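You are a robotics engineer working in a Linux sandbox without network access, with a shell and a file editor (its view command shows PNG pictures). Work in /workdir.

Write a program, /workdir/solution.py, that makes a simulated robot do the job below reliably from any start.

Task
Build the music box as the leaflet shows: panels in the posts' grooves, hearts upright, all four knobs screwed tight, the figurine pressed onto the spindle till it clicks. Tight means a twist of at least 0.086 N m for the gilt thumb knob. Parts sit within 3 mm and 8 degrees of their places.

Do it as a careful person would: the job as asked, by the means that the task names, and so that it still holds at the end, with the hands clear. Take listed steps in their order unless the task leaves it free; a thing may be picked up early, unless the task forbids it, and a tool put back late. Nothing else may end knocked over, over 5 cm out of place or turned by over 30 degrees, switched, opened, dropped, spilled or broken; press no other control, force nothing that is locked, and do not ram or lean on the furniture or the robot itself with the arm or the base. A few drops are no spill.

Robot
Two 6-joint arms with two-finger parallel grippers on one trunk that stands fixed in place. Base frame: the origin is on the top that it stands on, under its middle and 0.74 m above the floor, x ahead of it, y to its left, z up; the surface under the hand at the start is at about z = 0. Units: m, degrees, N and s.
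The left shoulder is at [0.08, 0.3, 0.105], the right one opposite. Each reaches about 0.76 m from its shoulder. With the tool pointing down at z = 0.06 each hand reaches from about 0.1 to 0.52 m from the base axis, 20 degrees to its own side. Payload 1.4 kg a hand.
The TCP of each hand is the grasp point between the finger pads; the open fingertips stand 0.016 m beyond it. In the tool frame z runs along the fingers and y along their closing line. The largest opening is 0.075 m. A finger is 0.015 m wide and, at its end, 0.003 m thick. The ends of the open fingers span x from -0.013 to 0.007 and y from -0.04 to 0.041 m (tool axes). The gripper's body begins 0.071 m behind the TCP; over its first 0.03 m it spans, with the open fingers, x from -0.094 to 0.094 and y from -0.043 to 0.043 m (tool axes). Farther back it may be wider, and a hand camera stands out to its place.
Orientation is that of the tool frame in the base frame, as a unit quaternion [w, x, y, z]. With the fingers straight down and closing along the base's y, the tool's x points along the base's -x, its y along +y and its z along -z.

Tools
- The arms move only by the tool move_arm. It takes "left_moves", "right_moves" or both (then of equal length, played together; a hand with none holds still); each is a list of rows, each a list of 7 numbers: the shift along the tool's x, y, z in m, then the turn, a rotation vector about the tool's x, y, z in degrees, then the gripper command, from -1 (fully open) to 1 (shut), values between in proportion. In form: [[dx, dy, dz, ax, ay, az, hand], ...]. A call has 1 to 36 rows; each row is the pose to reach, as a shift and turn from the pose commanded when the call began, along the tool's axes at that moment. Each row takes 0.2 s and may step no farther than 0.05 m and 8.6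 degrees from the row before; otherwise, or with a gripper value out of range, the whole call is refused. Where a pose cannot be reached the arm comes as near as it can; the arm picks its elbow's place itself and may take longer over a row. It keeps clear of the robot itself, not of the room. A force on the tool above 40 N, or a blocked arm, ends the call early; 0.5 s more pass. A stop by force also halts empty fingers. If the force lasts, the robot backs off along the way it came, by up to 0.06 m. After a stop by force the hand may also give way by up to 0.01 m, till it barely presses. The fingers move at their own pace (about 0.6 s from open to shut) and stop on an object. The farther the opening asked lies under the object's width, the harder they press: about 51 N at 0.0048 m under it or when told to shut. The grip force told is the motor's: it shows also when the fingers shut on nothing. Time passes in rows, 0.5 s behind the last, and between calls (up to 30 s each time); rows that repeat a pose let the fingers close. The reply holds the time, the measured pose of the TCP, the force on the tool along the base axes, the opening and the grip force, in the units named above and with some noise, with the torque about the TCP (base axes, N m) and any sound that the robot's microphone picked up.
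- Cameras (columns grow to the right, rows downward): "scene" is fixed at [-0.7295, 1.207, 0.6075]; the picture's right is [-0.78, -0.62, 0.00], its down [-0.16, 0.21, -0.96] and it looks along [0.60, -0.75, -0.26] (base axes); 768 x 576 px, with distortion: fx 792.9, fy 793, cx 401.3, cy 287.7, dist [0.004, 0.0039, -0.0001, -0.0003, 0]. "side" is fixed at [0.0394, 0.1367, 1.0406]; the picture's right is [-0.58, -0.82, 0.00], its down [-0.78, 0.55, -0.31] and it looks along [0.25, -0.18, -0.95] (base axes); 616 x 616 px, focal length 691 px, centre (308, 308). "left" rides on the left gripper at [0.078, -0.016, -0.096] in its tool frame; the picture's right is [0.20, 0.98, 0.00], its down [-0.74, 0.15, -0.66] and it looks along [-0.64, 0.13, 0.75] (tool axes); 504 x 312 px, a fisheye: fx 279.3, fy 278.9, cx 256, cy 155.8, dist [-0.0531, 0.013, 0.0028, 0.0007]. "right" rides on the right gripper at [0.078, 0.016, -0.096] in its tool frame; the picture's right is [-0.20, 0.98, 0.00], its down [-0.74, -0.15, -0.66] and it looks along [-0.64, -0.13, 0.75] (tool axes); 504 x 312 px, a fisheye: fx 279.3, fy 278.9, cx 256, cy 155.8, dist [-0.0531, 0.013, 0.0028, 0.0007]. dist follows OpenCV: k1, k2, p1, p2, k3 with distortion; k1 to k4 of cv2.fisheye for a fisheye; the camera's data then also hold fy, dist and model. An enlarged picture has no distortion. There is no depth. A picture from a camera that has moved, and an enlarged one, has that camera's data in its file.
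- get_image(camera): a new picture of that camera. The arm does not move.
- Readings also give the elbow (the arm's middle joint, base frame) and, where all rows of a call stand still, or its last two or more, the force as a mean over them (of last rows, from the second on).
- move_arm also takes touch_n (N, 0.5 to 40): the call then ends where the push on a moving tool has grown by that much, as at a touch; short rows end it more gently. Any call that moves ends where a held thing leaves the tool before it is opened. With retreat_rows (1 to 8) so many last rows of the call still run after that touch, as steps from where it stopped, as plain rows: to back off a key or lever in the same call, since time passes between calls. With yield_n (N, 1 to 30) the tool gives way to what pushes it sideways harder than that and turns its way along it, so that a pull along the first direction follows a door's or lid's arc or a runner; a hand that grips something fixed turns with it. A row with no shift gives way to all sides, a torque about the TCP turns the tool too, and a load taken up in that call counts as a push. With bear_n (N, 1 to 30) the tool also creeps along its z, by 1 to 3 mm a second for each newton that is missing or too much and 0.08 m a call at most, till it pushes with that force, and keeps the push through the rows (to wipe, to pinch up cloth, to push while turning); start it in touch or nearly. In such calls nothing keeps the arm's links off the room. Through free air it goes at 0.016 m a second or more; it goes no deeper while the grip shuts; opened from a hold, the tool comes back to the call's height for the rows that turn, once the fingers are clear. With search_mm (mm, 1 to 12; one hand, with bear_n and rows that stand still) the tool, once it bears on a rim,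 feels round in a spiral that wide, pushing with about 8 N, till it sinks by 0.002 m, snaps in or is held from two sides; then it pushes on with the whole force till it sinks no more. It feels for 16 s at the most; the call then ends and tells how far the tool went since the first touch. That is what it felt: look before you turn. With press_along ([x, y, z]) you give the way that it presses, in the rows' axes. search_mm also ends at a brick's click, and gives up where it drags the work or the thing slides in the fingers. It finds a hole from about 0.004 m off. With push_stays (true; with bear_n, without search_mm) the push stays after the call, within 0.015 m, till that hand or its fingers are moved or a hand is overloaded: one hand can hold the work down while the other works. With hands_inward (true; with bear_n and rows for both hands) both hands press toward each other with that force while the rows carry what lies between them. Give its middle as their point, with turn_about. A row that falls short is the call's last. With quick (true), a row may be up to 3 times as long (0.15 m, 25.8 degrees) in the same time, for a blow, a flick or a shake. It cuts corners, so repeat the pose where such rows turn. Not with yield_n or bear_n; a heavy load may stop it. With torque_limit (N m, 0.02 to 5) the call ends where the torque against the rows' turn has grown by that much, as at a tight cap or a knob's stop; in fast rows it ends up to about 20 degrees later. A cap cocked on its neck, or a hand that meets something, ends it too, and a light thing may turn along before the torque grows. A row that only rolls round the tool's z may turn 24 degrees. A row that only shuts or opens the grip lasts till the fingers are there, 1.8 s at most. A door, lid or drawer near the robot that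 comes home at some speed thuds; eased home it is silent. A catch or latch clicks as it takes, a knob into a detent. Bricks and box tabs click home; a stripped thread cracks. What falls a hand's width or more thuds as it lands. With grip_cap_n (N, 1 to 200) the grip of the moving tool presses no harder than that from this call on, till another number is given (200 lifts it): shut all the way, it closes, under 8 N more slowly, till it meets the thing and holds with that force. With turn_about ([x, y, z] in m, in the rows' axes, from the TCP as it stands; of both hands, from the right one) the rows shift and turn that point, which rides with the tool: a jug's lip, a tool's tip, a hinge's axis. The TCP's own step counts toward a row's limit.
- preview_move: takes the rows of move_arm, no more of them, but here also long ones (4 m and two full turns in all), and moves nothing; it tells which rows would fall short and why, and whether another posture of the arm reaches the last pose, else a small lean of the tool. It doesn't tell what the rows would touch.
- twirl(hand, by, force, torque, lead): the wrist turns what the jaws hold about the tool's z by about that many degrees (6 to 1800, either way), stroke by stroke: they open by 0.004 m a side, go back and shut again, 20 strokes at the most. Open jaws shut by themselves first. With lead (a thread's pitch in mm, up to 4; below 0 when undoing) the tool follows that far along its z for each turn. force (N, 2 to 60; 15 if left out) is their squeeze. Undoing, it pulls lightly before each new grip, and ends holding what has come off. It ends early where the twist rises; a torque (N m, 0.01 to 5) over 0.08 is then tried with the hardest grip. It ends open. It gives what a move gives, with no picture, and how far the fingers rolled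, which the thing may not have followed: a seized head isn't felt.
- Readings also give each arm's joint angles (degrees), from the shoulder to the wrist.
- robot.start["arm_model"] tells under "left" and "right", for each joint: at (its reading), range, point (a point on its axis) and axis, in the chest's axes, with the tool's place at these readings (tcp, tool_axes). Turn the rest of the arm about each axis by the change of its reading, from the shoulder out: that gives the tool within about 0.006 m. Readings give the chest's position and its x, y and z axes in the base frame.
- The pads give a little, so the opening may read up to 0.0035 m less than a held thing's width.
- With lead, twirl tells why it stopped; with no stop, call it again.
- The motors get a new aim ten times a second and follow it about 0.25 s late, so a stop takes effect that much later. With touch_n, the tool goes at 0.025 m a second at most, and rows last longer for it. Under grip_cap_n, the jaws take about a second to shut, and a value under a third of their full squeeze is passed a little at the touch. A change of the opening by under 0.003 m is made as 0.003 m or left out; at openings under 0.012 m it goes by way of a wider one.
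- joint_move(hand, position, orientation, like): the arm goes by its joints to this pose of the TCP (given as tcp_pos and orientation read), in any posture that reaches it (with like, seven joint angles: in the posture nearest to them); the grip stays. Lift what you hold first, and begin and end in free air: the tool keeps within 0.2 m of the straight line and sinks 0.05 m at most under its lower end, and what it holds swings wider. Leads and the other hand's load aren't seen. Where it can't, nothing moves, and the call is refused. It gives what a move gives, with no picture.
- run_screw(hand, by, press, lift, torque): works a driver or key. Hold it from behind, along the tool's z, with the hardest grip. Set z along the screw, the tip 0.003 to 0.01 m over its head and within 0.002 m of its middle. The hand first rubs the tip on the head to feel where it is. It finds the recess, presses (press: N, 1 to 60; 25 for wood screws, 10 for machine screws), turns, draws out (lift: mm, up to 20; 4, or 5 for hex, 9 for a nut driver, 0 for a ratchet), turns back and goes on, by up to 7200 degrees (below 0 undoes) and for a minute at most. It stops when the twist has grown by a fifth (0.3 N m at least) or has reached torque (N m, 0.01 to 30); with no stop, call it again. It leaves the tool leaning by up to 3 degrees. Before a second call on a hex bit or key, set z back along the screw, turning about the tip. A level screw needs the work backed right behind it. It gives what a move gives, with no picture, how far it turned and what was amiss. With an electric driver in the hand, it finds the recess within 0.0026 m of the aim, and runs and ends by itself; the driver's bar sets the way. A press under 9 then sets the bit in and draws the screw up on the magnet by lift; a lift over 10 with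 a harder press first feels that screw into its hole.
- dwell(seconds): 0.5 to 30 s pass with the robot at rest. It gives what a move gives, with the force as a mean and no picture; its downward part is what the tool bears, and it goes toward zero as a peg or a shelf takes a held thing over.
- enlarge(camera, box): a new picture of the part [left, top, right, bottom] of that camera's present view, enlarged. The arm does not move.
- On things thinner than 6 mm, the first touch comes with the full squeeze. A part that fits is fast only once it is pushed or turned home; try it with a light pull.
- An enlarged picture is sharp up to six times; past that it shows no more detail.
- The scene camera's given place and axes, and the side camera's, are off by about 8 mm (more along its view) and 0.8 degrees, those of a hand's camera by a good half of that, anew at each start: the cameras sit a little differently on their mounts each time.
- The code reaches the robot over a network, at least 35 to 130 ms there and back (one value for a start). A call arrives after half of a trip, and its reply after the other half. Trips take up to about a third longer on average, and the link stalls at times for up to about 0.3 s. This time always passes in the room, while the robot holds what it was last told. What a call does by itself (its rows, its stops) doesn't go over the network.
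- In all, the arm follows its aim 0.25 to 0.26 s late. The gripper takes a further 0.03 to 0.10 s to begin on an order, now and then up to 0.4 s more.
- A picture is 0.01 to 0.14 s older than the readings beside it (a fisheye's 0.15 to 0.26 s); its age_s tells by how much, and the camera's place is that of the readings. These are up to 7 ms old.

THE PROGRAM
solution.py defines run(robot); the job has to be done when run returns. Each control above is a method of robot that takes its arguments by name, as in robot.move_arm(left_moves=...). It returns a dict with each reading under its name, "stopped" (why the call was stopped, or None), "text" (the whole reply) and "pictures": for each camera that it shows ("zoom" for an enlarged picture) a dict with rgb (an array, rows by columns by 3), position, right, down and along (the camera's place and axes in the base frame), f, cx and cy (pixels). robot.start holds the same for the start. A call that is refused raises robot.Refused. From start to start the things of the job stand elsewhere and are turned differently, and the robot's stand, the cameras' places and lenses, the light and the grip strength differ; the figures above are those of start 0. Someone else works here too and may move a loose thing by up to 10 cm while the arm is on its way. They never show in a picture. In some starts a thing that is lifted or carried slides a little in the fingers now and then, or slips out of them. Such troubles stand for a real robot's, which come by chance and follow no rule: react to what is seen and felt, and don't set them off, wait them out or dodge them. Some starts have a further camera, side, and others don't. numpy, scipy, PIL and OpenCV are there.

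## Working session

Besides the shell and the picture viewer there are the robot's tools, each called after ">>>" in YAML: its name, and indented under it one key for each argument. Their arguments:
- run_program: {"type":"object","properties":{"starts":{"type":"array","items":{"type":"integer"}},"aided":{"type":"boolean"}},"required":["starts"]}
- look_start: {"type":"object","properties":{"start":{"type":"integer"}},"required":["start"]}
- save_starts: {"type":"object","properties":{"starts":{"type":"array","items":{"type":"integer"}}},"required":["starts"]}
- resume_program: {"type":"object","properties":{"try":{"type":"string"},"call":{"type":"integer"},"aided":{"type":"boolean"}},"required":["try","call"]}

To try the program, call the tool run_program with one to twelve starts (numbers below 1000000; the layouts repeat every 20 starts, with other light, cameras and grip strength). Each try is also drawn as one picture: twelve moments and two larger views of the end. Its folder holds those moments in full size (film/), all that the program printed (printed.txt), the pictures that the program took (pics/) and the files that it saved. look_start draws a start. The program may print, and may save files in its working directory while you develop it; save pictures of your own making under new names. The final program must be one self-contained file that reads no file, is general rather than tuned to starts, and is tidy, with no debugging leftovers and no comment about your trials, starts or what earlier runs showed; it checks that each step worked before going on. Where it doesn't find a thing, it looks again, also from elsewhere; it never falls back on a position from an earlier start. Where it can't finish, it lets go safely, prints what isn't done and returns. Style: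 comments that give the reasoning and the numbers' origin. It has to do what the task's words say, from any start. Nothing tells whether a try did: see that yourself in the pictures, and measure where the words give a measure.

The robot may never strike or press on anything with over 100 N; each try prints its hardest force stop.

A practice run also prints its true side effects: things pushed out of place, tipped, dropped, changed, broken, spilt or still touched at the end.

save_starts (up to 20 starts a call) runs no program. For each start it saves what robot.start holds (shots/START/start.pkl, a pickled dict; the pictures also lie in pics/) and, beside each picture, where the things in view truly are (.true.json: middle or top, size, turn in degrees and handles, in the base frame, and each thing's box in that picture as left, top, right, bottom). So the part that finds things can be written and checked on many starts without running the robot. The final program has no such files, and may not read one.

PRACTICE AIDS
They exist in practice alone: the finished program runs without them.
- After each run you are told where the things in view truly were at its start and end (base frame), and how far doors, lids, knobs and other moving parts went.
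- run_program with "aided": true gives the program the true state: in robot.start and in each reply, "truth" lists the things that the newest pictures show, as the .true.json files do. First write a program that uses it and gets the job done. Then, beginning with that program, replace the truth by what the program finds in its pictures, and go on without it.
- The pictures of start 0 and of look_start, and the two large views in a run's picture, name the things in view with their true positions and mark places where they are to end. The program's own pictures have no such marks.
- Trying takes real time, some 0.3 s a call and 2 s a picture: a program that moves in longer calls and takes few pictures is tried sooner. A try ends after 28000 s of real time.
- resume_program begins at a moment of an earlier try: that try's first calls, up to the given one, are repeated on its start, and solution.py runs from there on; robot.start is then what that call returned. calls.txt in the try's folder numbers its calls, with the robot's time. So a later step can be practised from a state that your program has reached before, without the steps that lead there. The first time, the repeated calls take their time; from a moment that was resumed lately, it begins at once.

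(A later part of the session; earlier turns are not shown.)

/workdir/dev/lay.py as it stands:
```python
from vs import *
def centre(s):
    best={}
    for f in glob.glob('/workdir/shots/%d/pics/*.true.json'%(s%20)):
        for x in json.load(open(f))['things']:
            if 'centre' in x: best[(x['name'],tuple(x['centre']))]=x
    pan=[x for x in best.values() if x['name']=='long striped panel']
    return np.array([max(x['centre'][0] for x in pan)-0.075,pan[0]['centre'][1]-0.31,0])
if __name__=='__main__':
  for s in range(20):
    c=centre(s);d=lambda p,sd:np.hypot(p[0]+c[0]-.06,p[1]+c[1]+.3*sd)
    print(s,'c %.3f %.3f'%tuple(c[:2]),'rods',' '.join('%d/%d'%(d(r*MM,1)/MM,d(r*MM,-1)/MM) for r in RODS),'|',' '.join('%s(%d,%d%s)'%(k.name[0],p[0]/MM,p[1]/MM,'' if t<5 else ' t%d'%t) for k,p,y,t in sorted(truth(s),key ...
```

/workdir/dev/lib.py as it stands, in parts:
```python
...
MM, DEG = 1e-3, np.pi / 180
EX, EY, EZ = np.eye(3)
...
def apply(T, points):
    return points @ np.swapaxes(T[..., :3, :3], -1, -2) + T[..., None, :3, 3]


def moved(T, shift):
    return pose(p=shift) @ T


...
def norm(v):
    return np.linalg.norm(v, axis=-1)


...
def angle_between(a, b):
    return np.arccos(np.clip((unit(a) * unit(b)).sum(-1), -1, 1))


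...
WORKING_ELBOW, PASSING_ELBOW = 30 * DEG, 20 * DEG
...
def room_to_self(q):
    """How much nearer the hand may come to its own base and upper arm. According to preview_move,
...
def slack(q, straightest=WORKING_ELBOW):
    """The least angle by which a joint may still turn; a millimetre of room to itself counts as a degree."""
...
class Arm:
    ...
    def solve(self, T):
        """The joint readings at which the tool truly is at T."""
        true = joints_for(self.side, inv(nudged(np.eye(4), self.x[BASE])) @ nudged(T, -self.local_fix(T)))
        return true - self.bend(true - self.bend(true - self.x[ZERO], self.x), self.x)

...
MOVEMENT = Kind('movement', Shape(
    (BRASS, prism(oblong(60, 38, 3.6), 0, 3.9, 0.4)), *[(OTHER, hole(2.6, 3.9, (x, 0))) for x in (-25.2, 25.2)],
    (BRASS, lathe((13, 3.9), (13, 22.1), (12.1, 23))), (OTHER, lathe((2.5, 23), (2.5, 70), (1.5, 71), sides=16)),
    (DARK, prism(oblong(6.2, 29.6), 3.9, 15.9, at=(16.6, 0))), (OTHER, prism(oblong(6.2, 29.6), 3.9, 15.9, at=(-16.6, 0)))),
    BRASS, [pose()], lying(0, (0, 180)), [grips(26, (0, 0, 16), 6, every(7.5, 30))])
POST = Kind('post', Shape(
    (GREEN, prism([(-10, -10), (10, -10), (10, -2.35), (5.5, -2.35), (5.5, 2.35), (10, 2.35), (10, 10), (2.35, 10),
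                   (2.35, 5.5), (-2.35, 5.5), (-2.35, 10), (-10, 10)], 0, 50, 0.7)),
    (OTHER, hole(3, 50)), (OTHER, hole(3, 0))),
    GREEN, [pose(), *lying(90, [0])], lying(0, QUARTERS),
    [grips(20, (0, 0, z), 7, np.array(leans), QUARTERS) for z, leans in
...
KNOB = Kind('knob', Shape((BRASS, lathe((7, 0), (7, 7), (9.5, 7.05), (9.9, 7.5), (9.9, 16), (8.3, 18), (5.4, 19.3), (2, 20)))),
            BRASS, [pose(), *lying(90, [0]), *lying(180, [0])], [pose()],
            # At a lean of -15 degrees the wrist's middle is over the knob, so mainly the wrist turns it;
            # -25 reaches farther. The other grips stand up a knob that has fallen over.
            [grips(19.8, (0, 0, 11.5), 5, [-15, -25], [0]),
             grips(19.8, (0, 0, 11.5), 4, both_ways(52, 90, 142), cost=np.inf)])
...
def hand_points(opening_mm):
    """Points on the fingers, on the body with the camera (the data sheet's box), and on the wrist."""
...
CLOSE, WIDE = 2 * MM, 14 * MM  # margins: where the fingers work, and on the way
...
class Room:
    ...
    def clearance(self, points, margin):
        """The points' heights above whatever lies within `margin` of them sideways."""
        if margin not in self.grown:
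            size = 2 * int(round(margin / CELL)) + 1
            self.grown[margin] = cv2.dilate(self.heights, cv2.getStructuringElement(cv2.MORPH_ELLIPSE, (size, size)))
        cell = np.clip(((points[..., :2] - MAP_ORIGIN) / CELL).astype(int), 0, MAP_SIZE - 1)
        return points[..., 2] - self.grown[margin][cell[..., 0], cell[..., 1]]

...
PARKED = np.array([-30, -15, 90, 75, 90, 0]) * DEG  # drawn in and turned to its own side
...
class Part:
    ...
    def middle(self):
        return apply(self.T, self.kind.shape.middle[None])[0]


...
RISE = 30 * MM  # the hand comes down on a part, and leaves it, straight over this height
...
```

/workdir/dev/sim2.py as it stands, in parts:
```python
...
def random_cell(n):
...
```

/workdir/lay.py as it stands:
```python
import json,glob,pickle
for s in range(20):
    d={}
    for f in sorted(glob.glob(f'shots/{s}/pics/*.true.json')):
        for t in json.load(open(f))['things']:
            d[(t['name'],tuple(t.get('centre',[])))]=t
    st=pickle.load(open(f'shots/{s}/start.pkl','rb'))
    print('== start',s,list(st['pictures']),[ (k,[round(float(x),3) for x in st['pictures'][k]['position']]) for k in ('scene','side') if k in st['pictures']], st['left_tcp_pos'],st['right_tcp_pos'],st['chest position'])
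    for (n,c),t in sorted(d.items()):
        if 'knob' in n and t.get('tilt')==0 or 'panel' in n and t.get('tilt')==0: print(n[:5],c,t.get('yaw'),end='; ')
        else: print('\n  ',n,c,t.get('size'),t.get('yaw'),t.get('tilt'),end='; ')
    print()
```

```bash
cd /workdir && cat src/k_job.py src/f_room.py src/z_dev.py build.py
```

```text
def seats_in_order():
    """The leaflet's steps. A post's grooves face its neighbours, the movement's dark block is on
    the right, and the figurine's buttons are in front."""
    corners = list(zip(RODS, (180, 90, 0, 270)))
    return [[Seat(MOVEMENT, (0, 0, FLOOR), [-90], PIN_TOP)],
            [Seat(POST, (*at, POST_FOOT), [yaw], ROD_TOP) for at, yaw in corners],
            [Seat(LONG_PANEL, (x, 0, FLOOR), [90], DECK_FOOT) for x in (36, -36)],
            [Seat(SHORT_PANEL, (0, y, FLOOR), [0], DECK_FOOT) for y in (48, -48)],
            [Seat(DECK, (0, 0, DECK_FOOT), [90], SPINDLE_TOP)],
            [Seat(KNOB, (*at, DECK_FOOT + 5), every(15), ROD_TOP) for at in RODS],
            [Seat(FIGURINE, (0, 0, DECK_FOOT + 16.5), [90], SPINDLE_TOP)]]


class Job:
    def __init__(self, robot):
        self.cell, self.steps = Cell(robot), seats_in_order()
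        self.part = self.busy = None  # the part in work, and its handling while an arm is at it
        self.troubles = Trouble, robot.Refused, np.linalg.LinAlgError

    def begun(self, part):
        return [seat for seats in self.steps for seat in seats if seat.may_hold(part)]

    def advance(self, seats):
        """Takes one part a step nearer to one of these seats."""
        cell = self.cell
        if not self.busy:
            parts = cell.loose(seats[0].kind)
            if not parts:
                raise Trouble(f'no {seats[0].kind.name} is to be found')
            self.part = part = min(parts, key=lambda part: (not self.begun(part), part.setbacks))
            part.setbacks += 1
            arm, grip, width, T, seat = plan(cell, part, self.begun(part) or seats)
            self.busy = Handling(cell, arm, part)
            if self.begun(part):
                self.busy.drive_home(T, seat, grip, width)
            else:
                self.busy.pick(grip, width)
            part.setbacks -= 1
        if self.busy.arm.held:
            try:
                *_, T, seat = plan(cell, self.part, seats, self.busy.arm)
            except Trouble:  # the grip has come out so that it leads nowhere
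                T, seat = self.busy.any_place(), None
            if seat:
                self.busy.insert(T, seat)
            else:
                self.busy.put_down(T)
        self.busy = None

    def recover(self, trouble, seats):
        """Gets the hand clear, and seeks its part if that has been lost."""
        handling, part, lost = self.busy, self.part, isinstance(trouble, Lost)
        if handling:
            arm = handling.arm
            arm.relax()
            if arm.held:
                part.T = arm.tool() @ inv(arm.held[1])
                lost = lost or not arm.holds()
                if lost or self.begun(part):
                    arm.held = None
                    arm.fingers(min(arm.gripped + 10 * MM, FULL_OPENING))
            self.busy = handling if arm.held else None
            with contextlib.suppress(Trouble):
                handling.lift()
        if lost:
            self.cell.find_again(part, seats)

    def fill(self, seats):
        """One step of the leaflet."""
        failures = 0
        for _ in range(12 + 8 * len(seats)):
            free = [seat for seat in seats if not seat.part]
            if not free or failures > 5 + len(seats):
                break
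            DEV.save(self.cell, self.steps) if not self.busy else None  # DEV
            try:
                self.advance(free)
            except self.troubles as trouble:
                print('Setback:', trouble)
                DEV.log('!! trouble', repr(trouble))  # DEV
                failures += 1
                with contextlib.suppress(*self.troubles):
                    self.recover(trouble, free)
        return all(seat.part for seat in seats)

    def finish(self):
        """Puts down what is still held and draws both arms in."""
        for arm in self.cell.arms:
            with contextlib.suppress(*self.troubles):
                if arm.held:
                    handling = Handling(self.cell, arm, arm.held[0])
                    handling.put_down(handling.any_place())
            with contextlib.suppress(*self.troubles):
                self.cell.park(arm)


def run(robot):
    DEV.on, robot = True, Counted(robot)  # DEV
    job = Job(robot)
    with contextlib.suppress(*job.troubles):
        job.cell.take_stock()
    # A later step would shut in what an earlier one has left undone, so the job ends there.
    done = all(job.fill(seats) for seats in job.steps)
    job.finish()
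    undone = [seat.kind.name for seats in job.steps for seat in seats if not seat.part]
    print('The music box is built.' if done else 'Not built in: ' + ', '.join(undone))

# ---------------------------------------------------------------------------------------------
# Room to move. Everything is approached from above, so a map of heights is enough.

CELL = 2 * MM
MAP_ORIGIN, MAP_SIZE = np.array([-0.5, -0.9]), np.array([500, 900])
MAP_X, MAP_Y = (MAP_ORIGIN[k] + (np.arange(MAP_SIZE[k]) + 0.5) * CELL for k in (0, 1))
CLOSE, WIDE = 2 * MM, 14 * MM  # margins: where the fingers work, and on the way
SAFE_HEIGHT = 85 * MM  # over a post or the figurine that stands on the board


def ground(p):
    return np.where((abs(p[..., :2]) < MAT_HALF).all(-1), MAT_Z, 0.0)


class Room:
    def __init__(self, heights, things):
        self.heights = heights.copy()
        for shape, T in things:
            for rings in shape.solids:
                corners = apply(T, rings.reshape(-1, 3))
                cells = np.int32(((corners[:, :2] - MAP_ORIGIN) / CELL - 0.5)[:, ::-1] * 16)
                x, y, w, h = cv2.boundingRect(cells // 16)
                patch = self.heights[max(y, 0):y + h + 1, max(x, 0):x + w + 1]
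                top = np.zeros_like(patch)
                if patch.size:
                    cv2.fillConvexPoly(top, cv2.convexHull(cells - np.int32([max(x, 0), max(y, 0)]) * 16),
                                       float(corners[:, 2].max()), cv2.LINE_8, 4)
                np.maximum(patch, top, out=patch)
        self.grown = {}

    def clearance(self, points, margin):
        """The points' heights above whatever lies within `margin` of them sideways."""
        if margin not in self.grown:
            size = 2 * int(round(margin / CELL)) + 1
            self.grown[margin] = cv2.dilate(self.heights, cv2.getStructuringElement(cv2.MORPH_ELLIPSE, (size, size)))
        cell = np.clip(((points[..., :2] - MAP_ORIGIN) / CELL).astype(int), 0, MAP_SIZE - 1)
        return points[..., 2] - self.grown[margin][cell[..., 0], cell[..., 1]]

    def spare(self, T, points, margin):
        """Per tool pose: by how much all points clear the margin; below zero they do not."""
        return self.clearance(apply(T, points), margin).min(-1) - 0.6 * margin


def route(arm, goal, room, points, rng):
    """Joint angles to pass on the way to `goal`, or None: the straight way if it has room, else
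    the best of some hundred ways over two raised or random postures."""
    start = arm.link
    ends = arm.frames(np.array([start, goal]))[6]
    # An end may lie within a margin; the way then has to leave it within the first centimetres.
    inside = np.minimum(room.spare(ends, points, CLOSE), 0) - 0.5 * MM
    folded = min(room_to_self(start), 0) - 5 * MM
    travel = np.array([1, 1, 1, 0.7, 0.6, 0.4])

    def cost(way):
        way = np.array([start, *way])
        lengths = abs(np.diff(way, axis=0) * travel).max(1)
        q = np.vstack([np.linspace(a, b, int(n / (1.2 * DEG)) + 2) for a, b, n in zip(way, way[1:], lengths)])
        T = arm.frames(q)[6]
        floor = (inside * (norm(T[:, None, :3, 3] - ends[:, :3, 3]) < 0.05)).min(1)
        if (room_to_self(q[::4]).min() < folded
                or any((room.spare(T[::n], points, CLOSE) < floor[::n]).any() for n in (4, 1))):
            return np.inf, np.inf
        # A loose part may have been moved since it was seen, so low flight counts as cramped too.
        under_way = norm(T[:, None, :2, 3] - ends[:, :2, 3]).min(1) > 0.04
        low = np.clip((SAFE_HEIGHT - apply(T, points)[..., 2].min(1)) / 0.05, 0, 1) * under_way
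        cramped = np.clip(-room.spare(T, points, WIDE) / WIDE, 0, 1).sum() + 0.5 * low.sum()
        return lengths.sum() + 0.25 * cramped, cramped

    best, (least, cramped) = [goal], cost([goal])
    for k in range(400):
        if cramped < 0.5 or (k > 60 and np.isfinite(least)):
            break
        rise = rng.uniform(0, 0.09, 2)
        raised = arm.solve(moved(ends, np.c_[rng.normal(0, k * 0.2 * MM, (2, 2)), rise]))
        raised = np.where(raised[:, 2:3] < WORKING_ELBOW, swung(np.array([start, goal]), rise), raised)
        raised += rng.normal(0, min(k, 150) * 0.1 * DEG, (2, 6)) * (k % 2)
        way = [*np.clip(raised, LOW + 2 * DEG, HIGH - 2 * DEG), goal]
        if min(q[2] for q in way) > PASSING_ELBOW and (trial := cost(way))[0] < least:
            best, (least, cramped) = way, trial
    return best if np.isfinite(least) else None


def viewpoints(arm, point, distance, room, points, rng, avoid=(), steep=55 * DEG):
    """Postures, the best first, in which the camera sees a point from about this distance and
    elevation, clear of the fingers and from another side than the eyes in `avoid`."""
    n = 6000
    outward = np.arctan2(*(point - arm.x[:3])[1::-1])
    R = (spin(2, outward + rng.normal(0, 0.3, n)) @ spin(1, -rng.uniform(-25, 55, n) * DEG)
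         @ spin(0, rng.normal(0, 0.2, n)) @ spin(2, rng.uniform(-125, 125, n) * DEG) @ DOWN)
    # The fingertips show near the picture's middle; the part above them is free.
    ray = unit(np.c_[rng.uniform(-0.25, 0.25, n), rng.uniform(-0.55, -0.25, n), np.ones(n)])
    reach = distance * rng.uniform(0.85, 1.6, n)
    camera = arm.camera_on_tool()
    T = pose(p=point - apply(R, apply(camera, ray * reach[:, None])[:, None])[:, 0]) @ R
    q = arm.solve(T)
    back = unit((T @ camera)[:, :3, 3] - point)
    cost = (2 * abs(np.log(reach / distance)) + abs(np.arcsin(back[:, 2]) - steep) * 1.5
            + 0.4 * abs(q - arm.link).max(1))
    for eye in avoid:
        cost += 3 * np.maximum(45 * DEG - angle_between(back, eye - point), 0)
    order = np.argsort(cost)
    order = order[slack(q[order]) > 4 * DEG][:1200]
    sight = point + back[order, None] * np.linspace(0.02, 0.8 * distance, 30)[:, None]
    cost = cost[order] + 1.5 * (room.clearance(sight, CLOSE).min(1, initial=1) < 0)
    cost[room.spare(T[order], points, WIDE) < 0] = np.inf
    return [q[order[k]] for k in np.argsort(cost)[:8] if np.isfinite(cost[k])]
import pickle, time  # DEV
np.set_printoptions(precision=1, suppress=True, linewidth=200)  # DEV
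class Dev:  # DEV
    views = []  # DEV
    on = False  # DEV
    def saw(self, view, expected):  # DEV
        d = gap(expected, view.T)  # DEV
        view.n = len(self.views)  # DEV
        self.views.append(dict(f=view.f, cx=view.centre[0] + .5, cy=view.centre[1] + .5, T=view.T, tool=view.tool, width=view.width, hand=view.hand.name, located=view.information is not None, link=view.hand.link.copy(), x=view.hand.x.copy(), mount=view.hand.camera_on_tool(), surprise=d, board=view.board_colour, held=[(view.hand.held[0].kind.name, T) for s, T in view.carried]))  # DEV
        if self.on: pickle.dump(self.views, open('views.pkl', 'wb'))  # DEV
    def log(self, *a):  # DEV
        if self.on: print('[%d]' % (len(self.views) - 1), *a, file=open('log.txt', 'a'))  # DEV
DEV = Dev()  # DEV
def _lead(arm, way, path):  # DEV
    if DEV.on: print(arm.name, int(bool(arm.held)), *['%.2f' % v for v in np.r_[way, (arm.aim - arm.motor) / DEG, arm.motor / DEG, (path[-1] - path[-2]) / DEG, arm.bias / DEG, arm.lead(arm.link, way) / DEG]], file=open('lead.txt', 'a'))  # DEV
DEV.lead = _lead  # DEV
class Counted:  # DEV
    def __init__(self, robot, n=0): self.r, self.n, self.start, self.Refused = robot, n, robot.start, robot.Refused  # DEV
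    def __getattr__(self, name):  # DEV
        def call(**k):  # DEV
            out = getattr(self.r, name)(**k); self.n += 1; return out  # DEV
        return call  # DEV
def _save(c, groups):  # DEV
    seats = [s for g in groups for s in g]  # DEV
    d = dict(arms=[{k: v for k, v in a.__dict__.items() if k not in ('robot', 'held')} for a in c.arms], parts=[(p.kind.name, p.T, seats.index(p.seat) if p.seat else None, p.stand) for p in c.parts], held=[a.held and (c.parts.index(a.held[0]), a.held[1]) for a in c.arms], stands=c.stands, plinth=c.plinth, start=c.robot.start)  # DEV
    pickle.dump(d, open('state%d.pkl' % c.robot.n, 'wb')); DEV.log('state', c.robot.n)  # DEV
def _load(robot, groups, run, n):  # DEV
    d = pickle.load(open('/workdir/runs/%s/state%d.pkl' % (run, n), 'rb')); robot = Counted(robot, n); robot.start = d['start']  # DEV
    c = Cell(robot); c.stands, c.plinth, c.surveyed = d['stands'], d['plinth'], True; seats = [s for g in groups for s in g]  # DEV
    for name, T, s, *st in d['parts']:  # DEV
        p = Part({k.name: k for k in NEEDED}[name], T); c.parts.append(p); p.stand = st[0] if st else None  # DEV
        if s is not None: p.seat = seats[s]; seats[s].part = p  # DEV
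    for a, e, h in zip(c.arms, d['arms'], d['held']): a.__dict__.update(e); a.heard = ''; a.held = h and (c.parts[h[0]], h[1])  # DEV
    return c  # DEV
DEV.save, DEV.load = _save, _load  # DEV
import glob,sys,re
final=len(sys.argv)>1 and sys.argv[1]=='final'
src=''.join(open(f).read() for f in sorted(glob.glob('/workdir/src/*.py')))
if final:
    src=''.join(l for l in src.splitlines(True) if not l.rstrip().endswith('# DEV'))
    open('/workdir/solution.py','w').write(src.rstrip()+'\n')
else:
    open('/workdir/dev/lib.py','w').write(src)
    extra=''.join(open(f).read() for f in sys.argv[1:])
    open('/workdir/solution.py','w').write(src+'\n'+extra)
```

```bash
cd /workdir && cat src/c_arm.py; cat dev/sim.py | head -40
```

```text
# ---------------------------------------------------------------------------------------------
# The arms. Lengths and limits are those of robot.start["arm_model"], whose third joint is a dummy.

REAL_JOINTS = [0, 1, 3, 4, 5, 6]
LOW = np.array([-148, -88, 2, -88, 2, -118]) * DEG
HIGH = np.array([173, 118, 175, 88, 178, 118]) * DEG
# The elbow is straight at 14 degrees. Near that the tool cannot be steered finely, but it can pass.
WORKING_ELBOW, PASSING_ELBOW = 30 * DEG, 20 * DEG
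UPPER_ARM, FOREARM, WRIST = 0.264, np.array([-0.06, 0, 0.245]), 0.074
HAND = np.array([0.044, 0, 0.1663])  # the TCP from the wrist's middle: it is off the roll axis
FULL_OPENING, HARDEST = 75 * MM, 200
ROW_TIME = 0.2
# Measured per joint: how far the aim must lead it against friction, how much its stopping place
# scatters (it sticks and slips), half its backlash, and the wrist's extra lag in seconds.
FRICTION = np.array([0.28, 1.05, 0.8, 0.62, 0.64, 0.62]) * DEG
SCATTER = np.array([0.06, 0.16, 0.26, 0.19, 0.09, 0.14]) * DEG
BACKLASH = np.array([0.12, 0, 0, 0.04, 0.08, 0.08]) * DEG
EXTRA_LAG = np.array([0, 0, 0, 0.12, 0.12, 0.12])
STIFFNESS = np.array([80, 80, 80, 10, 10, 10])  # N m per radian of lead
# What is calibrated at each start, with its standard deviation: the base's place and turn, the
# joints' zeros, their sag under the hand's weight, their scale, and the camera's mount.
UNKNOWNS = np.r_[0.15, 0.15, 6 * MM, 1 * DEG, 1 * DEG, 8 * DEG, 0, np.full(5, 2.5 * DEG),
                 np.array([0, 2, 3, 3, 6, 10]) * DEG, np.full(6, 0.4 * DEG), spread(4 * MM, 0.6 * DEG)]
BASE, ZERO, SAG, SCALE, MOUNT = slice(0, 6), slice(6, 12), slice(12, 18), slice(18, 24), slice(24, 30)
MID_POSTURE = np.array([0, 20, 80, 50, 90, 0]) * DEG
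DOWN = np.diag([-1.0, 1, -1, 1])  # fingers down, closing along y


def links(side, q):
    """The six links' frames and the tool's, from the foot of the first joint."""
    steps = [spin(2, side * q[..., 0], (0, 0, 0.105)), spin(1, q[..., 1], (0.02, 0, 0)),
             spin(1, q[..., 2], (0, 0, UPPER_ARM)), spin(1, q[..., 3], FOREARM),
             spin(0, side * (q[..., 4] - np.pi / 2), (0, 0, WRIST)), spin(2, side * q[..., 5]),
             pose(p=HAND)]
    return list(itertools.accumulate(steps, np.matmul))


def joint_axes(side, frames):
    return np.stack([f[..., :3, a] * s for f, a, s in
                     zip(frames, (2, 1, 1, 1, 0, 2), (side, 1, 1, 1, side, side))], -2)


def jacobian(side, frames, point):
    """Rows: how the point shifts and the tool turns with each joint."""
    axes = joint_axes(side, frames)
    arms = point[..., None, :] - np.stack([f[..., :3, 3] for f in frames[:6]], -2)
    return np.concatenate([np.cross(axes, arms), axes], -1)


def joints_for(side, T):
    """Closed-form joint angles for a tool pose; a pose out of reach gives a straight elbow."""
    wrist = T[..., :3, 3] - T[..., :3, :3] @ HAND
    heading = np.arctan2(wrist[..., 1], wrist[..., 0])
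    M = spin(2, -heading) @ T
    pitch = np.arctan2(M[..., 0, 2], M[..., 2, 2])
    x = norm(wrist[..., :2]) - 0.02 - WRIST * np.sin(pitch)
    z = wrist[..., 2] - 0.105 - WRIST * np.cos(pitch)
    length = norm(FOREARM)
    bend = np.arccos(np.clip((x * x + z * z - UPPER_ARM ** 2 - length ** 2) / (2 * UPPER_ARM * length), -1, 1))
    shoulder = np.arctan2(x, z) - np.arctan2(length * np.sin(bend), UPPER_ARM + length * np.cos(bend))
    elbow = bend - np.arctan2(FOREARM[0], FOREARM[2])
    return np.stack([side * heading, shoulder, elbow, (pitch - shoulder - elbow + np.pi) % (2 * np.pi) - np.pi,
                     np.pi / 2 - side * np.arcsin(np.clip(M[..., 1, 2], -1, 1)),
                     side * np.arctan2(M[..., 1, 0], M[..., 1, 1])], -1)


def room_to_self(q):
    """How much nearer the hand may come to its own base and upper arm. According to preview_move,
    the robot holds it back where a finger's root or tip, or the camera, is within 0.1 m of their axes."""
    frames = links(1, q * (0, 1, 1, 1, 1, 1))
    points = apply(frames[6], np.array([(-88, 60, -62), (-88, -60, -62), (78, 0, -96), (0, 15, 10), (0, -15, 10)]) * MM)
    shoulder, elbow = frames[1][..., None, :3, 3], frames[2][..., None, :3, 3]
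    distances = []
    for limb in (-shoulder, elbow - shoulder):
        share = np.clip(((points - shoulder) * limb).sum(-1) / (limb * limb).sum(-1), 0, 1)
        distances.append(norm(points - shoulder - share[..., None] * limb).min(-1))
    return np.minimum(*distances) - 0.1


def slack(q, straightest=WORKING_ELBOW):
    """The least angle by which a joint may still turn; a millimetre of room to itself counts as a degree."""
    spare = np.minimum(np.minimum(q - LOW, HIGH - q).min(-1), q[..., 2] - straightest)
    folded = (spare > 0) & (q[..., 2] > 100 * DEG)
    spare = np.array(spare)
    spare[folded] = np.minimum(spare[folded], room_to_self(q[folded]) / MM * DEG)
    return spare


def swung(q, height):
    """The posture in which the shoulder alone has raised the hand by about this height."""
    reach = np.maximum(norm(links(1, q)[6][..., :2, 3]), 0.3)
    return q - np.multiply.outer(height / reach, np.eye(6)[1])


def eased_shares(seconds):
    """The shares of a way that are done after each row, with a gentle start and stop."""
    steps = np.ones(int(seconds / ROW_TIME) + 1)
    steps = np.convolve(steps, (1, 2, 1)) if len(steps) > 2 else steps
    return np.cumsum(steps) / steps.sum()


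def camera_pose(picture):
    R = np.array([picture['right'], picture['down'], picture['along']], float).T
    return pose(Rotation.from_matrix(R).as_matrix(), picture['position'])


class Arm:
    """One arm: calibrates itself from its pictures and moves to true world poses."""

    def __init__(self, robot, name):
        self.robot, self.name = robot, name
        self.side = 1 if name == 'right' else -1
        self.foot = pose(p=(0.06, -0.3 * self.side, 0))
        self.lens = robot.start['pictures'][name]
        self.x = np.zeros(len(UNKNOWNS))
        self.x[:3] = self.foot[:3, 3] - (0.32, -0.05, 0)  # the board lies ahead, between the arms
        self.x_first = self.x.copy()
        self.covariance = np.diag(UNKNOWNS ** 2)
        self.samples, self.board_colours = [], []
        self.fix = None
        self.link = None
        self.heard = ''
        self.read(robot.start)
        self.mount = inv(self.read_pose) @ camera_pose(self.lens)
        self.aim, self.aim_known = self.motor.copy(), False
        self.bias = np.zeros(6)
        self.opening = FULL_OPENING
        self.grip_cap = HARDEST
        self.held = self.gripped = None  # the part with the tool's pose in its frame; its width

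    def read(self, reply):
        """Takes in a reply. The joint angles and the tool's pose are rounded in different ways,
        so together they tell the motors' angles best."""
        w, x, y, z = reply[self.name + '_orientation']
        self.read_pose = pose(Rotation.from_quat([x, y, z, w]).as_matrix(), reply[self.name + '_tcp_pos'])
        q = np.array(reply[self.name + '_joint angles'])[REAL_JOINTS] * DEG
        frames = links(self.side, q)
        weight = 1 / spread(0.12 * MM, 0.045 * DEG)
        J = jacobian(self.side, frames, frames[6][:3, 3]) * weight
        miss = gap(self.foot @ frames[6], self.read_pose) * weight
        self.motor = q + np.linalg.solve(J @ J.T + np.eye(6) / (0.04 * DEG) ** 2, J @ miss)
        self.link = np.clip(self.motor if self.link is None else self.link,
                            self.motor - BACKLASH, self.motor + BACKLASH)
        self.width = reply[self.name + '_gripper_width']
        self.heard += ''.join(line for line in reply.get('text', '').splitlines() if line.startswith('heard'))
        if 'heard' in reply.get('text', ''): DEV.log('HEARD', [l for l in reply['text'].splitlines() if 'heard' in l])  # DEV
        self.force = np.array(reply.get(self.name + '_mean force', reply[self.name + '_ft_force']))

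    # ----- the calibrated model

    def bend(self, q, x):
        """True less read joint angles."""
        frames = links(self.side, q)
        lever = -jacobian(self.side, frames, frames[5][..., :3, 3] + 0.07 * frames[5][..., :3, 2])[..., 2]
        return x[..., ZERO] + x[..., SAG] * lever + x[..., SCALE] * np.sin(q - MID_POSTURE)

    def frames(self, q, x=None):
        x = self.x if x is None else x
        base = nudged(np.eye(4), x[..., BASE])
        return [base @ f for f in links(self.side, q + self.bend(q, x))]

    def camera_on_tool(self, x=None):
        return nudged(self.mount, (self.x if x is None else x)[..., MOUNT])

    def local_fix(self, near):
        """What the model missed in the last picture; it fades over some centimetres."""
        if self.fix is None:
            return np.zeros(6)
        away = gap(self.fix[0], near) / spread(80 * MM, 25 * DEG)
        return self.fix[1] * np.exp(-(away * away).sum(-1, keepdims=True))

    def tool(self, q=None):
        T = self.frames(self.link if q is None else q)[6]
        return nudged(T, self.local_fix(T))

    def solve(self, T):
        """The joint readings at which the tool truly is at T."""
        true = joints_for(self.side, inv(nudged(np.eye(4), self.x[BASE])) @ nudged(T, -self.local_fix(T)))
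        return true - self.bend(true - self.bend(true - self.x[ZERO], self.x), self.x)

    def solve_roughly(self, T):
        """The same to a degree or two, for very many poses."""
        return joints_for(self.side, inv(nudged(np.eye(4), self.x[BASE])) @ T) - self.bend(MID_POSTURE, self.x)

    def calibrate(self):
        """Least squares over the located pictures: the first dozen and the latest forty."""
        chosen = self.samples[:12] + self.samples[12:][-40:]
        q, seen, whiten = (np.array(part) for part in zip(*chosen))
        free = np.flatnonzero(UNKNOWNS)
        for _ in range(3 if len(chosen) < 6 else 1):
            xs = np.tile(self.x, (len(free) + 1, 1))
            xs[np.arange(len(free)) + 1, free] += 1e-5
            cameras = self.frames(q, xs[:, None])[6] @ self.camera_on_tool(xs[:, None])
            r = (whiten @ gap(seen, cameras)[..., None])[..., 0]
            r = (r / np.sqrt(1 + (norm(r[0]) / 6) ** 2 * (len(chosen) > 5))[:, None]).reshape(len(xs), -1)
            r = np.c_[r, (xs - self.x_first)[:, free] / UNKNOWNS[free]]
            J = (r[1:] - r[0]) / 1e-5
            self.covariance[np.ix_(free, free)] = covariance = np.linalg.inv(J @ J.T)
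            self.x[free] -= covariance @ J @ r[0]

    def doubt(self):
        """How far off the camera's predicted place may be."""
        xs = self.x + np.eye(len(self.x)) * 1e-5
        places = (self.frames(self.link, xs)[6] @ self.camera_on_tool(xs))[:, :3, 3]
        J = (places - (self.frames(self.link)[6] @ self.camera_on_tool())[:3, 3]) / 1e-5
        return np.sqrt(np.linalg.eigvalsh(J.T @ self.covariance @ J)[-1] + (0.5 * MM) ** 2)

    def look(self, point=None, radius=None):
        """A located picture: a wide one, or one of what lies within `radius` of a world point."""
        expected = self.tool() @ self.camera_on_tool()
        middle, half = np.array([0.0, -0.3]), 0.85
        if point is not None:
            local = apply(inv(expected), np.array([point]))[0]
            middle = np.clip(local[:2] / max(local[2], 0.02), (-0.7, -0.55), (0.7, 0.5))
            half = np.clip(radius * norm(local) / max(local[2], 0.02) ** 2, 0.2, 0.85)
        # The box is given in the fisheye's pixels; its width sets the square that comes back.
        ends = middle + np.array([[-half, 0], [0, 0], [half, 0]])
        theta = np.arctan(norm(ends))
        bent = theta * (1 + sum(k * theta ** (2 * i + 2) for i, k in enumerate(self.lens['dist'])))
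        uv = unit(ends) * bent[:, None] * self.lens['f'] + (self.lens['cx'], self.lens['cy'])
        height, width = self.lens['rgb'].shape[:2]
        row = int(np.clip(uv[1, 1], 12, height - 12))
        box = [int(max(uv[0, 0], 0)), row - 10, int(min(uv[2, 0], width)), row + 10]
        view = View(self.robot.enlarge(camera=self.name, box=box)['pictures']['zoom'], expected)
        view.hand = self  # DEV
        if locate(view, self.doubt()):
            # The model is good to about 0.4 mm and 0.1 degrees; the picture adds its own doubt.
            model = np.diag(spread(0.35 * MM, 0.09 * DEG) ** 2)
            noise = np.linalg.inv(view.information + 1e-3 * np.eye(6))
            self.samples.append((self.link.copy(), view.T, np.linalg.cholesky(np.linalg.inv(model + noise)).T))
            self.calibrate()
            plain = self.frames(self.link)[6]
            camera = plain @ self.camera_on_tool()
            view.T = nudged(camera, 4 * model @ np.linalg.solve(4 * model + noise, gap(camera, view.T)))
            self.fix = plain, gap(plain, view.T @ inv(self.camera_on_tool()))
        if view.blue.mean() > 0.15:
            self.board_colours.append(view.board_colour)
        view.board_colour = np.median(self.board_colours or [np.log([95, 113, 132])], 0)
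        view.tool, view.width = self.tool(), self.width
        view.carried = [(self.held[0].kind.shape, view.tool @ inv(self.held[1]))] if self.held else []
        DEV.saw(view, expected)  # DEV
        return view

    # ----- moving

    def send(self, aims, opening=None, **options):
        """Plays rows of commanded joint angles. Gives the reason for a stop, or None."""
        if opening is not None:
            self.opening = opening
        aims = np.clip(np.reshape(aims, (-1, 6)), LOW + 0.3 * DEG, HIGH - 0.3 * DEG)
        # Rows may be 50 mm and 8.6 degrees long; longer ones are split.
        while True:
            chain = np.vstack([self.aim, aims])
            poses = links(self.side, chain)[6]
            steps = gap(poses[:-1], poses[1:])
            length = np.maximum(norm(steps[:, :3]) / 0.048, norm(steps[:, 3:]) / (8.3 * DEG))
            parts = 1 + (length / (3 if options.get('quick') else 1)).astype(int)
            if parts.max() == 1:
                break
            aims = np.vstack([np.linspace(a, b, n + 1)[1:] for a, b, n in zip(chain, aims, parts)])
        for first in range(0, len(aims), 36):
            batch = aims[first:first + 36]
            local = inv(links(self.side, self.aim)[6]) @ links(self.side, batch)[6]
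            rows = np.c_[local[:, :3, 3], rotvec(local[:, :3, :3]) / DEG,
                         np.full(len(batch), np.clip(1 - 2 * self.opening / FULL_OPENING, -1, 1))]
            reply = self.robot.move_arm(**{self.name + '_moves': rows.tolist()}, **options)
            self.read(reply)
            self.reply = reply
            self.aim = batch[-1].copy()
            if reply['stopped']:
                self.aim, self.aim_known = self.motor.copy(), False
                return reply['stopped']
        return None

    def regain_aim(self):
        """Rows count from the robot's command, which is only roughly known after a stop, or after the
        robot has held the arm back near itself or a limit. One absolute move, to where the arm is,
        makes it known again."""
        if not self.aim_known:
            aim = self.motor.copy()
            T = self.foot @ links(self.side, aim)[6]
            x, y, z, w = Rotation.from_matrix(T[:3, :3]).as_quat()
            with contextlib.suppress(self.robot.Refused):
                self.read(self.robot.joint_move(hand=self.name, position=T[:3, 3].tolist(), orientation=[w, x, y, z],
                                                like=np.insert(aim / DEG, 2, 0).tolist()))
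                DEV.log('regain', self.name, (self.aim - aim) / DEG, 'moved', (self.motor - aim) / DEG, 'at', aim / DEG)  # DEV
                self.aim, self.aim_known, self.bias = aim, True, np.zeros(6)

    def lead(self, q, way):
        """How far the aim must be ahead of joints that move this way. The shoulder's friction
        and sag grow with the hand's reach; the bias is what the last moves lacked."""
        frames = links(self.side, q)
        reach = norm(frames[5][:2, 3] + 0.07 * frames[5][:2, 2]) - 0.02
        lead = way * FRICTION
        lead[1] = (0.4 - 1.8 * reach + way[1] * (0.1 + 2.8 * reach)) * DEG
        return lead + self.bias

    def follow(self, path, rest=2, learn=0.3, **options):
        """Takes the links through rows of joint angles. Each joint's aim leads it by its friction
        and backlash in the way it is going, and the wrist's also by its lag."""
        path = np.vstack([self.link, np.reshape(path, (-1, 6))])
        aims, way, anchor = [], np.zeros(6), self.link.copy()
        # A joint that is to stand still is eased off, or it would creep.
        eased = (self.aim + self.motor + self.lead(self.link, way)) / 2
        for k, q in enumerate(path[1:], 1):
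            going = abs(q - anchor) > 0.04 * DEG
            way, anchor = np.where(going, np.sign(q - anchor), way), np.where(going, q, anchor)
            early = (path[min(k + 1, len(path) - 1)] - q) * EXTRA_LAG / ROW_TIME
            aims.append(np.where(way == 0, eased, q + self.lead(q, way) + way * BACKLASH + early))
        stopped = self.send(aims + aims[-1:] * rest, **options)
        if not stopped:
            self.link = np.clip(self.link - way * BACKLASH * (abs(self.motor - path[-2]) > 4 * BACKLASH),
                                self.motor - BACKLASH, self.motor + BACKLASH)
            self.aim_known &= self.held_back() < 0.8 * DEG
            lack = abs(way) * (self.aim - self.motor - self.lead(self.link, way))
            if learn: DEV.lead(self, way, path)  # DEV
            self.bias = np.clip(self.bias + learn * np.clip(lack, -0.6 * DEG, 0.6 * DEG), -1.2 * DEG, 1.2 * DEG)
        return stopped

    def held_back(self):
        """By how much the joints lag beyond what friction explains."""
        lag, way = self.aim - self.motor + self.bias, np.ones(6)
        return np.maximum(lag - self.lead(self.link, way), self.lead(self.link, -way) - lag).max()

    def go(self, path, **options):
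        """Follows a path in free air, where the arm has to arrive."""
        stopped = self.follow(path, **options)
        if not stopped and self.held_back() > 3.5 * DEG:
            stopped = 'it fell short'
            DEV.log('short', (self.aim - self.motor) / DEG, self.force, self.reply['text'][:300])  # DEV
            self.relax()
        if stopped:
            raise Trouble(f'the {self.name} arm stopped: {stopped}')

    def line(self, T, speed):
        """Rows of joint angles that take the tool straight to T."""
        start = self.tool()
        d = gap(start, T)
        return self.solve(nudged(start, d * eased_shares(max(norm(d[:3]), 0.15 * norm(d[3:])) / speed)[:, None]))

    def miss(self, T, point):
        """The shift and turn that a point riding with the tool lacks of where it would be at T."""
        return gap(self.tool() @ pose(p=point), T @ pose(p=point))

    def settle(self, T, point, within, turn=0.7 * DEG, height=1.2 * MM, tries=10):
        """Brings a point on the tool to its place. A joint cannot creep, so each try takes a
        run-up, from above, with only those joints that promise more gain than scatter."""
        limits = np.array([within, within, height, turn, turn, turn])
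        for left in range(tries, -1, -1):
            self.regain_aim()
            error = self.miss(T, point) / limits
            if max(norm(error[:2]), *abs(error[2:])) < 1 + 0.5 * (left < tries / 2):
                DEV.log('settled after', tries - left, error * limits / spread(MM, DEG))  # DEV
                return True
            if not left:
                break
            frames = self.frames(self.link)
            J = jacobian(self.side, frames, apply(frames[6], point[None])[0]) / limits
            options = []
            for used in list(itertools.product((0, 1), repeat=6))[1:]:
                step = np.linalg.lstsq(J.T * used, error, rcond=1e-6)[0] * used
                options.append((norm(error - step @ J) ** 2 + (SCATTER * norm(J)) ** 2 @ used, step, used))
            _, step, used = min(options, key=lambda option: option[0])
            way = np.where(J[:, 2] > 0, -1, 1) * used
            back = self.link + way * np.minimum(way * step - 0.5 * DEG, 0)
            if self.follow([back, back, self.link + step], learn=0.5):
                break
        DEV.log('not settled', error * limits / spread(MM, DEG))  # DEV
        return False

    def holds(self):
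        """Whether the jaws are still as far apart as when they took the part."""
        return bool(self.held) and abs(self.width - self.gripped) < min(4 * MM, 0.6 * self.gripped)

    def fingers(self, opening, cap=HARDEST):
        """Moves the fingers alone; the call lasts till they are there."""
        options = {} if cap == self.grip_cap else {'grip_cap_n': cap}
        self.grip_cap = cap
        return self.send([self.aim], opening, **options)

    def relax(self):
        """Takes back whatever the joints push with."""
        self.send([self.motor + self.lead(self.link, np.zeros(6))])

# offline planner test on true layouts
from vs import *
from lay import centre
import time,os
class R:
    def __init__(s,n): s.start=pickle.load(open('/workdir/shots/%d/start.pkl'%n,'rb'))
def cell_for(n):
    c=Cell(R(n));c.surveyed=True;ce=centre(n)
    for a in c.arms: a.x[:3]=a.foot[:3,3]-ce;a.reply={'t':0}
    for k,p,yaw,tilt in truth(n):
        if k is FIGURINE and n!=10: Rr=spin(2,yaw*DEG)@spin(1,tilt*DEG)
        elif tilt>5: Rr=spin(2,yaw*DEG)@spin(0,-tilt*DEG)
        else: Rr=spin(2,yaw*DEG)
        T=moved(Rr,p-apply(Rr,k.shape.middle[None])[0])
        if k is FIGURINE:
            low=apply(T,k.shape.corners);T=moved(T,(ground(low)-low[:,2]).max()*EZ)
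        c.parts.append(Part(k,T))
        if k in IN_STAND: c.stands.append(T)
    return c
XS=pickle.load(open('/workdir/dev/xs.pkl','rb'))
if __name__=='__main__':
  for n in map(int,sys.argv[1:]):
    c=cell_for(n%20);line='%d:'%n;t=time.time();rng=np.random.default_rng(n)
    for a in c.arms:
        x=XS[rng.integers(len(XS))].copy();x[:3]+=a.x[:3];a.x=x
        if n>=100: off=rng.choice([-6,6]);a.x[0]+=4*MM*(off-a.x[ZERO][3]/DEG);a.x[9]=off*DEG
        a.link=PARKED.copy()
    for group in seats_in_order():
        for _ in group:
            free=[s for s in group if not s.part];kind=group[0].kind
            parts=[p for p in c.parts if p.kind is kind and p.seat is None];line+=' |'+kind.name[0]
            if not parts: line+='-';continue
            part=parts[0];s=None
            for k in range(5):
                try:
                    arm,g,w,T,s=plan(c,part,free)
                    lean=lambda P:angle_between((P@g)[:3,2],-EZ)/DEG
                    line+=' %s%d>%d'%(arm.name[0].upper(),lean(part.T),lean(T))
                except Trouble: line+=' FAIL';break
                part.T=T if s else laid_flat(kind,T)
```

```bash
cd /workdir/dev && cat > why.py <<'E'
from sim2 import *
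def why(c,part):
    kind=part.kind;G=kind.grips;W=kind.widths
    for a in c.arms:
        room=c.room(a,[part],part.middle,PARKED)
        place=part.T
        T=place@G
        leans=angle_between(T[:,:3,2],-EZ);level=abs(T[:,2,1])<np.sin(25*DEG)
        q=a.solve(T);s=slack(q);ab=slack(a.solve(moved(T,RISE*EZ)),PASSING_ELBOW)
        cl=np.array([room.clearance(apply(t,hand_points(round((w+4*MM)/MM))),CLOSE).min() for t,w in zip(T,W)])
        ok=level&(leans<75*DEG)
        print(' ',a.name,'base',(a.x[:2]/MM).round(),'dist %.0f'%(norm(part.middle[:2]-a.x[:2])/MM))
        idx=np.flatnonzero(ok);idx=idx[np.argsort(-np.minimum(s[idx]/DEG,cl[idx]/MM+6))][:6]
        for i in idx: print('    g%d lean %.0f slack %.0f above %.0f clear %.1f q'%(i,leans[i]/DEG,s[i]/DEG,ab[i]/DEG,cl[i]/MM),(q[i]/DEG).round(),'self %.0f'%(room_to_self(q[i])/MM))
if __name__=='__main__':
  for n,k,xy in [(113,KNOB,(-74,-260)),(123,MOVEMENT,(131,-29)),(135,POST,(-186,186)),(146,POST,(-192,199)),(155,POST,(-192,-57))]:
    c=random_cell(n);part=min([p for p in c.parts if p.kind is k],key=lambda p:norm(p.middle[:2]/MM-xy))
    print(n,k.name,(part.middle/MM).round(),part.T[:3,2].round(2),[(p.kind.name[:4],(p.middle[:2]/MM).round().tolist()) for p in c.parts if p is not part and norm(p.middle-part.middle)<.09])
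    why(c,part)
E
python3 why.py
```

```text
113 knob [ -75. -260.   28.] [0. 0. 1.] [('knob', [-75.0, -205.0]), ('knob', [-75.0, -315.0]), ('figu', [-45.0, -280.0])]
  right base [-300. -181.] dist 238
    g0 lean 15 slack 31 above 24 clear -30.0 q [-18.  -5. 128.  57. 104.  73.] self 91
    g1 lean 25 slack 32 above 24 clear -30.8 q [-11.  -7. 130.  56. 114.  80.] self 83
    g11 lean 52 slack -23 above -23 clear -31.0 q [ -40.   22.  109.   92.   53. -141.] self 32
    g5 lean 52 slack 13 above 13 clear -33.3 q [  9.   1. 132.  63. 141. 105.] self 59
    g8 lean 52 slack 29 above 22 clear -33.3 q [ 21.  18. 132.  59. 137. -56.] self 54
    g2 lean 52 slack 1 above -4 clear -40.4 q [-47.  38. 102.  87.  58.  32.] self 63
  left base [-301.  420.] dist 717
    g0 lean 15 slack -16 above -6 clear -977.0 q [ 71.  75.  14.  81.  86. -15.] self 85
    g1 lean 25 slack -16 above -6 clear -977.7 q [ 70.  74.  14.  72.  83. -14.] self 115
    g5 lean 52 slack -16 above -6 clear -977.9 q [ 68.  77.  14.  42.  74. -10.] self 202
    g8 lean 52 slack -50 above -50 clear -980.1 q [ 66.  65.  52.  16.  73. 168.] self 292
    g2 lean 52 slack -47 above -49 clear -995.3 q [ 75.  87.  14. 135. 103.  -7.] self -17
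    g11 lean 52 slack -54 above -54 clear -995.3 q [ 74.  82.  14. 139. 104. 172.] self -23
123 movement [131. -29.  54.] [0. 0. 1.] [('post', [113.0, 57.0]), ('post', [90.0, -43.0])]
  right base [-306. -226.] dist 479
    g4 lean 0 slack 2 above -7 clear 9.0 q [ 29.  53.  46.  86.  91. -86.] self 139
    g5 lean 8 slack 2 above -7 clear -1.9 q [ 32.  54.  46.  86.  98. -84.] self 141
    g12 lean 8 slack 2 above -8 clear 7.7 q [22. 53. 46. 86. 98. 86.] self 137
    g3 lean 8 slack 1 above -8 clear 9.2 q [ 26.  53.  46.  87.  83. -89.] self 134
    g13 lean 0 slack 1 above -8 clear -1.0 q [19. 54. 45. 87. 91. 83.] self 140
    g11 lean 15 slack 1 above -8 clear 8.6 q [ 24.  53.  46.  87. 106.  89.] self 133
  left base [-293.  372.] dist 584
    g9 lean 30 slack -4 above -7 clear -0.0 q [ 41.  64.  26.  64.  78. -21.] self 146
    g14 lean 8 slack -17 above -16 clear 9.3 q [ 45.  75.  13. 102.  92. -20.] self 26
    g13 lean 0 slack -17 above -11 clear -1.0 q [ 44.  73.  13.  96.  89. -21.] self 43
    g12 lean 8 slack -17 above -7 clear 7.7 q [ 44.  72.  13.  90.  86. -21.] self 62
    g11 lean 15 slack -17 above -7 clear 8.6 q [ 43.  71.  13.  84.  84. -22.] self 82
    g10 lean 23 slack -17 above -7 clear -1.6 q [ 42.  71.  13.  78.  81. -21.] self 103
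135 post [-186.  186.   10.] [-0.6  0.8  0. ] []
  right base [-245. -130.] dist 321
    g108 lean 20 slack 47 above 40 clear -10.1 q [ 75.   7. 121.  41.  74. -44.] self 120
    g109 lean 10 slack 39 above 32 clear -24.8 q [ 79.  13. 113.  49.  82. -42.] self 121
    g127 lean 10 slack -7 above -7 clear -24.8 q [ 66.   4. 128.  46.  81. 125.] self 79
    g107 lean 30 slack 47 above 48 clear -24.9 q [ 70.   2. 128.  33.  66. -47.] self 117
    g128 lean 20 slack -3 above -3 clear -29.3 q [ 61.   2. 134.  37.  72. 121.] self 77
    g75 lean 0 slack -13 above -13 clear -33.0 q [ 73.   9. 119.  55.  89. 131.] self 88
  left base [-213.  469.] dist 284
    g127 lean 10 slack 28 above 22 clear -24.8 q [78. 26. 98. 60. 84. 18.] self 101
    g128 lean 20 slack 18 above 12 clear -29.3 q [77. 35. 88. 70. 81. 15.] self 89
    g75 lean 0 slack 39 above 33 clear -33.0 q [ 81.  15. 110.  49.  87.  21.] self 100
    g62 lean 60 slack 11 above 15 clear -36.6 q [106. -22. 164. -18. 129.  28.] self 87
    g17 lean 10 slack -28 above -28 clear -38.8 q [  94.  -10.  139.   36.   93. -146.] self 66
    g67 lean 10 slack 50 above 43 clear -38.8 q [ 84.   5. 122.  38.  92.  24.] self 91
146 post [-192.  199.   10.] [-0.9  0.5  0. ] []
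  right base [-290. -332.] dist 540
    g107 lean 30 slack -16 above -6 clear -38.3 q [ 73.  71.  14.  89.  59. -79.] self 133
    g129 lean 30 slack 3 above -6 clear -43.7 q [64. 67. 33. 80. 58. 91.] self 156
    g106 lean 40 slack -10 above -6 clear -59.4 q [ 69.  70.  20.  85.  49. -82.] self 138
    g130 lean 40 slack 7 above 4 clear -62.2 q [62. 68. 37. 76. 48. 88.] self 168
    g105 lean 50 slack 3 above -6 clear -80.5 q [ 67.  65.  33.  78.  38. -85.] self 145
    g131 lean 50 slack 8 above 7 clear -80.6 q [61. 71. 38. 75. 38. 86.] self 172
  left base [-288.  270.] dist 119
    g128 lean 20 slack -31 above -30 clear -25.6 q [ 32.   6. 132.  64.  89.   6.] self -31
    g129 lean 30 slack -19 above -21 clear -43.7 q [ 31.  16. 126.  69.  88.   6.] self -19
    g108 lean 20 slack -53 above -53 clear -17.8 q [  34.  -17.  144.   74.   88. -171.] self -37
    g107 lean 30 slack -55 above -55 clear -38.3 q [  33.   -5.  138.   79.   87. -173.] self -23
    g106 lean 40 slack -56 above -56 clear -59.4 q [  32.    6.  132.   84.   87. -174.] self -9
    g130 lean 40 slack -11 above -16 clear -62.2 q [ 31.  26. 120.  75.  88.   5.] self -11
155 post [-193.  -58.   10.] [-0.7  0.7  0. ] []
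  right base [-219. -130.] dist 77
    g5 lean 60 slack -26 above -33 clear -32.9 q [119.  35. 132.  68. 108.  -8.] self -26
    g6 lean 70 slack -26 above -32 clear -52.0 q [119.  45. 127.  72. 109.  -5.] self -26
    g45 lean 60 slack -51 above -51 clear -32.9 q [114.  13. 140.  82. 112. 169.] self -61
    g44 lean 70 slack -56 above -56 clear -52.0 q [116.  24. 136.  85. 112. 174.] self -47
    g4 lean 50 slack -30 above -34 clear -878.8 q [118.  24. 136.  65. 107. -12.] self -30
    g3 lean 40 slack -34 above -34 clear -896.5 q [116.  12. 140.  62. 105. -15.] self -34
  left base [-242.  466.] dist 526
    g6 lean 70 slack -34 above -34 clear -900.6 q [ 103.   46.  114.  -31.  146. -152.] self 221
    g5 lean 60 slack -25 above -25 clear -916.6 q [ 102.   40.  111.  -10.  139. -143.] self 251
    g44 lean 70 slack 35 above 35 clear -946.2 q [ 99.  34. 110. -18. 143.  24.] self 254
    g3 lean 40 slack -16 above -16 clear -953.3 q [  99.   36.   98.   23.  123. -134.] self 254
    g45 lean 60 slack 42 above 42 clear -955.2 q [ 97.  34. 101.   2. 136.  32.] self 267
    g2 lean 30 slack -15 above -15 clear -955.9 q [  97.   37.   89.   36.  114. -133.] self 239
```

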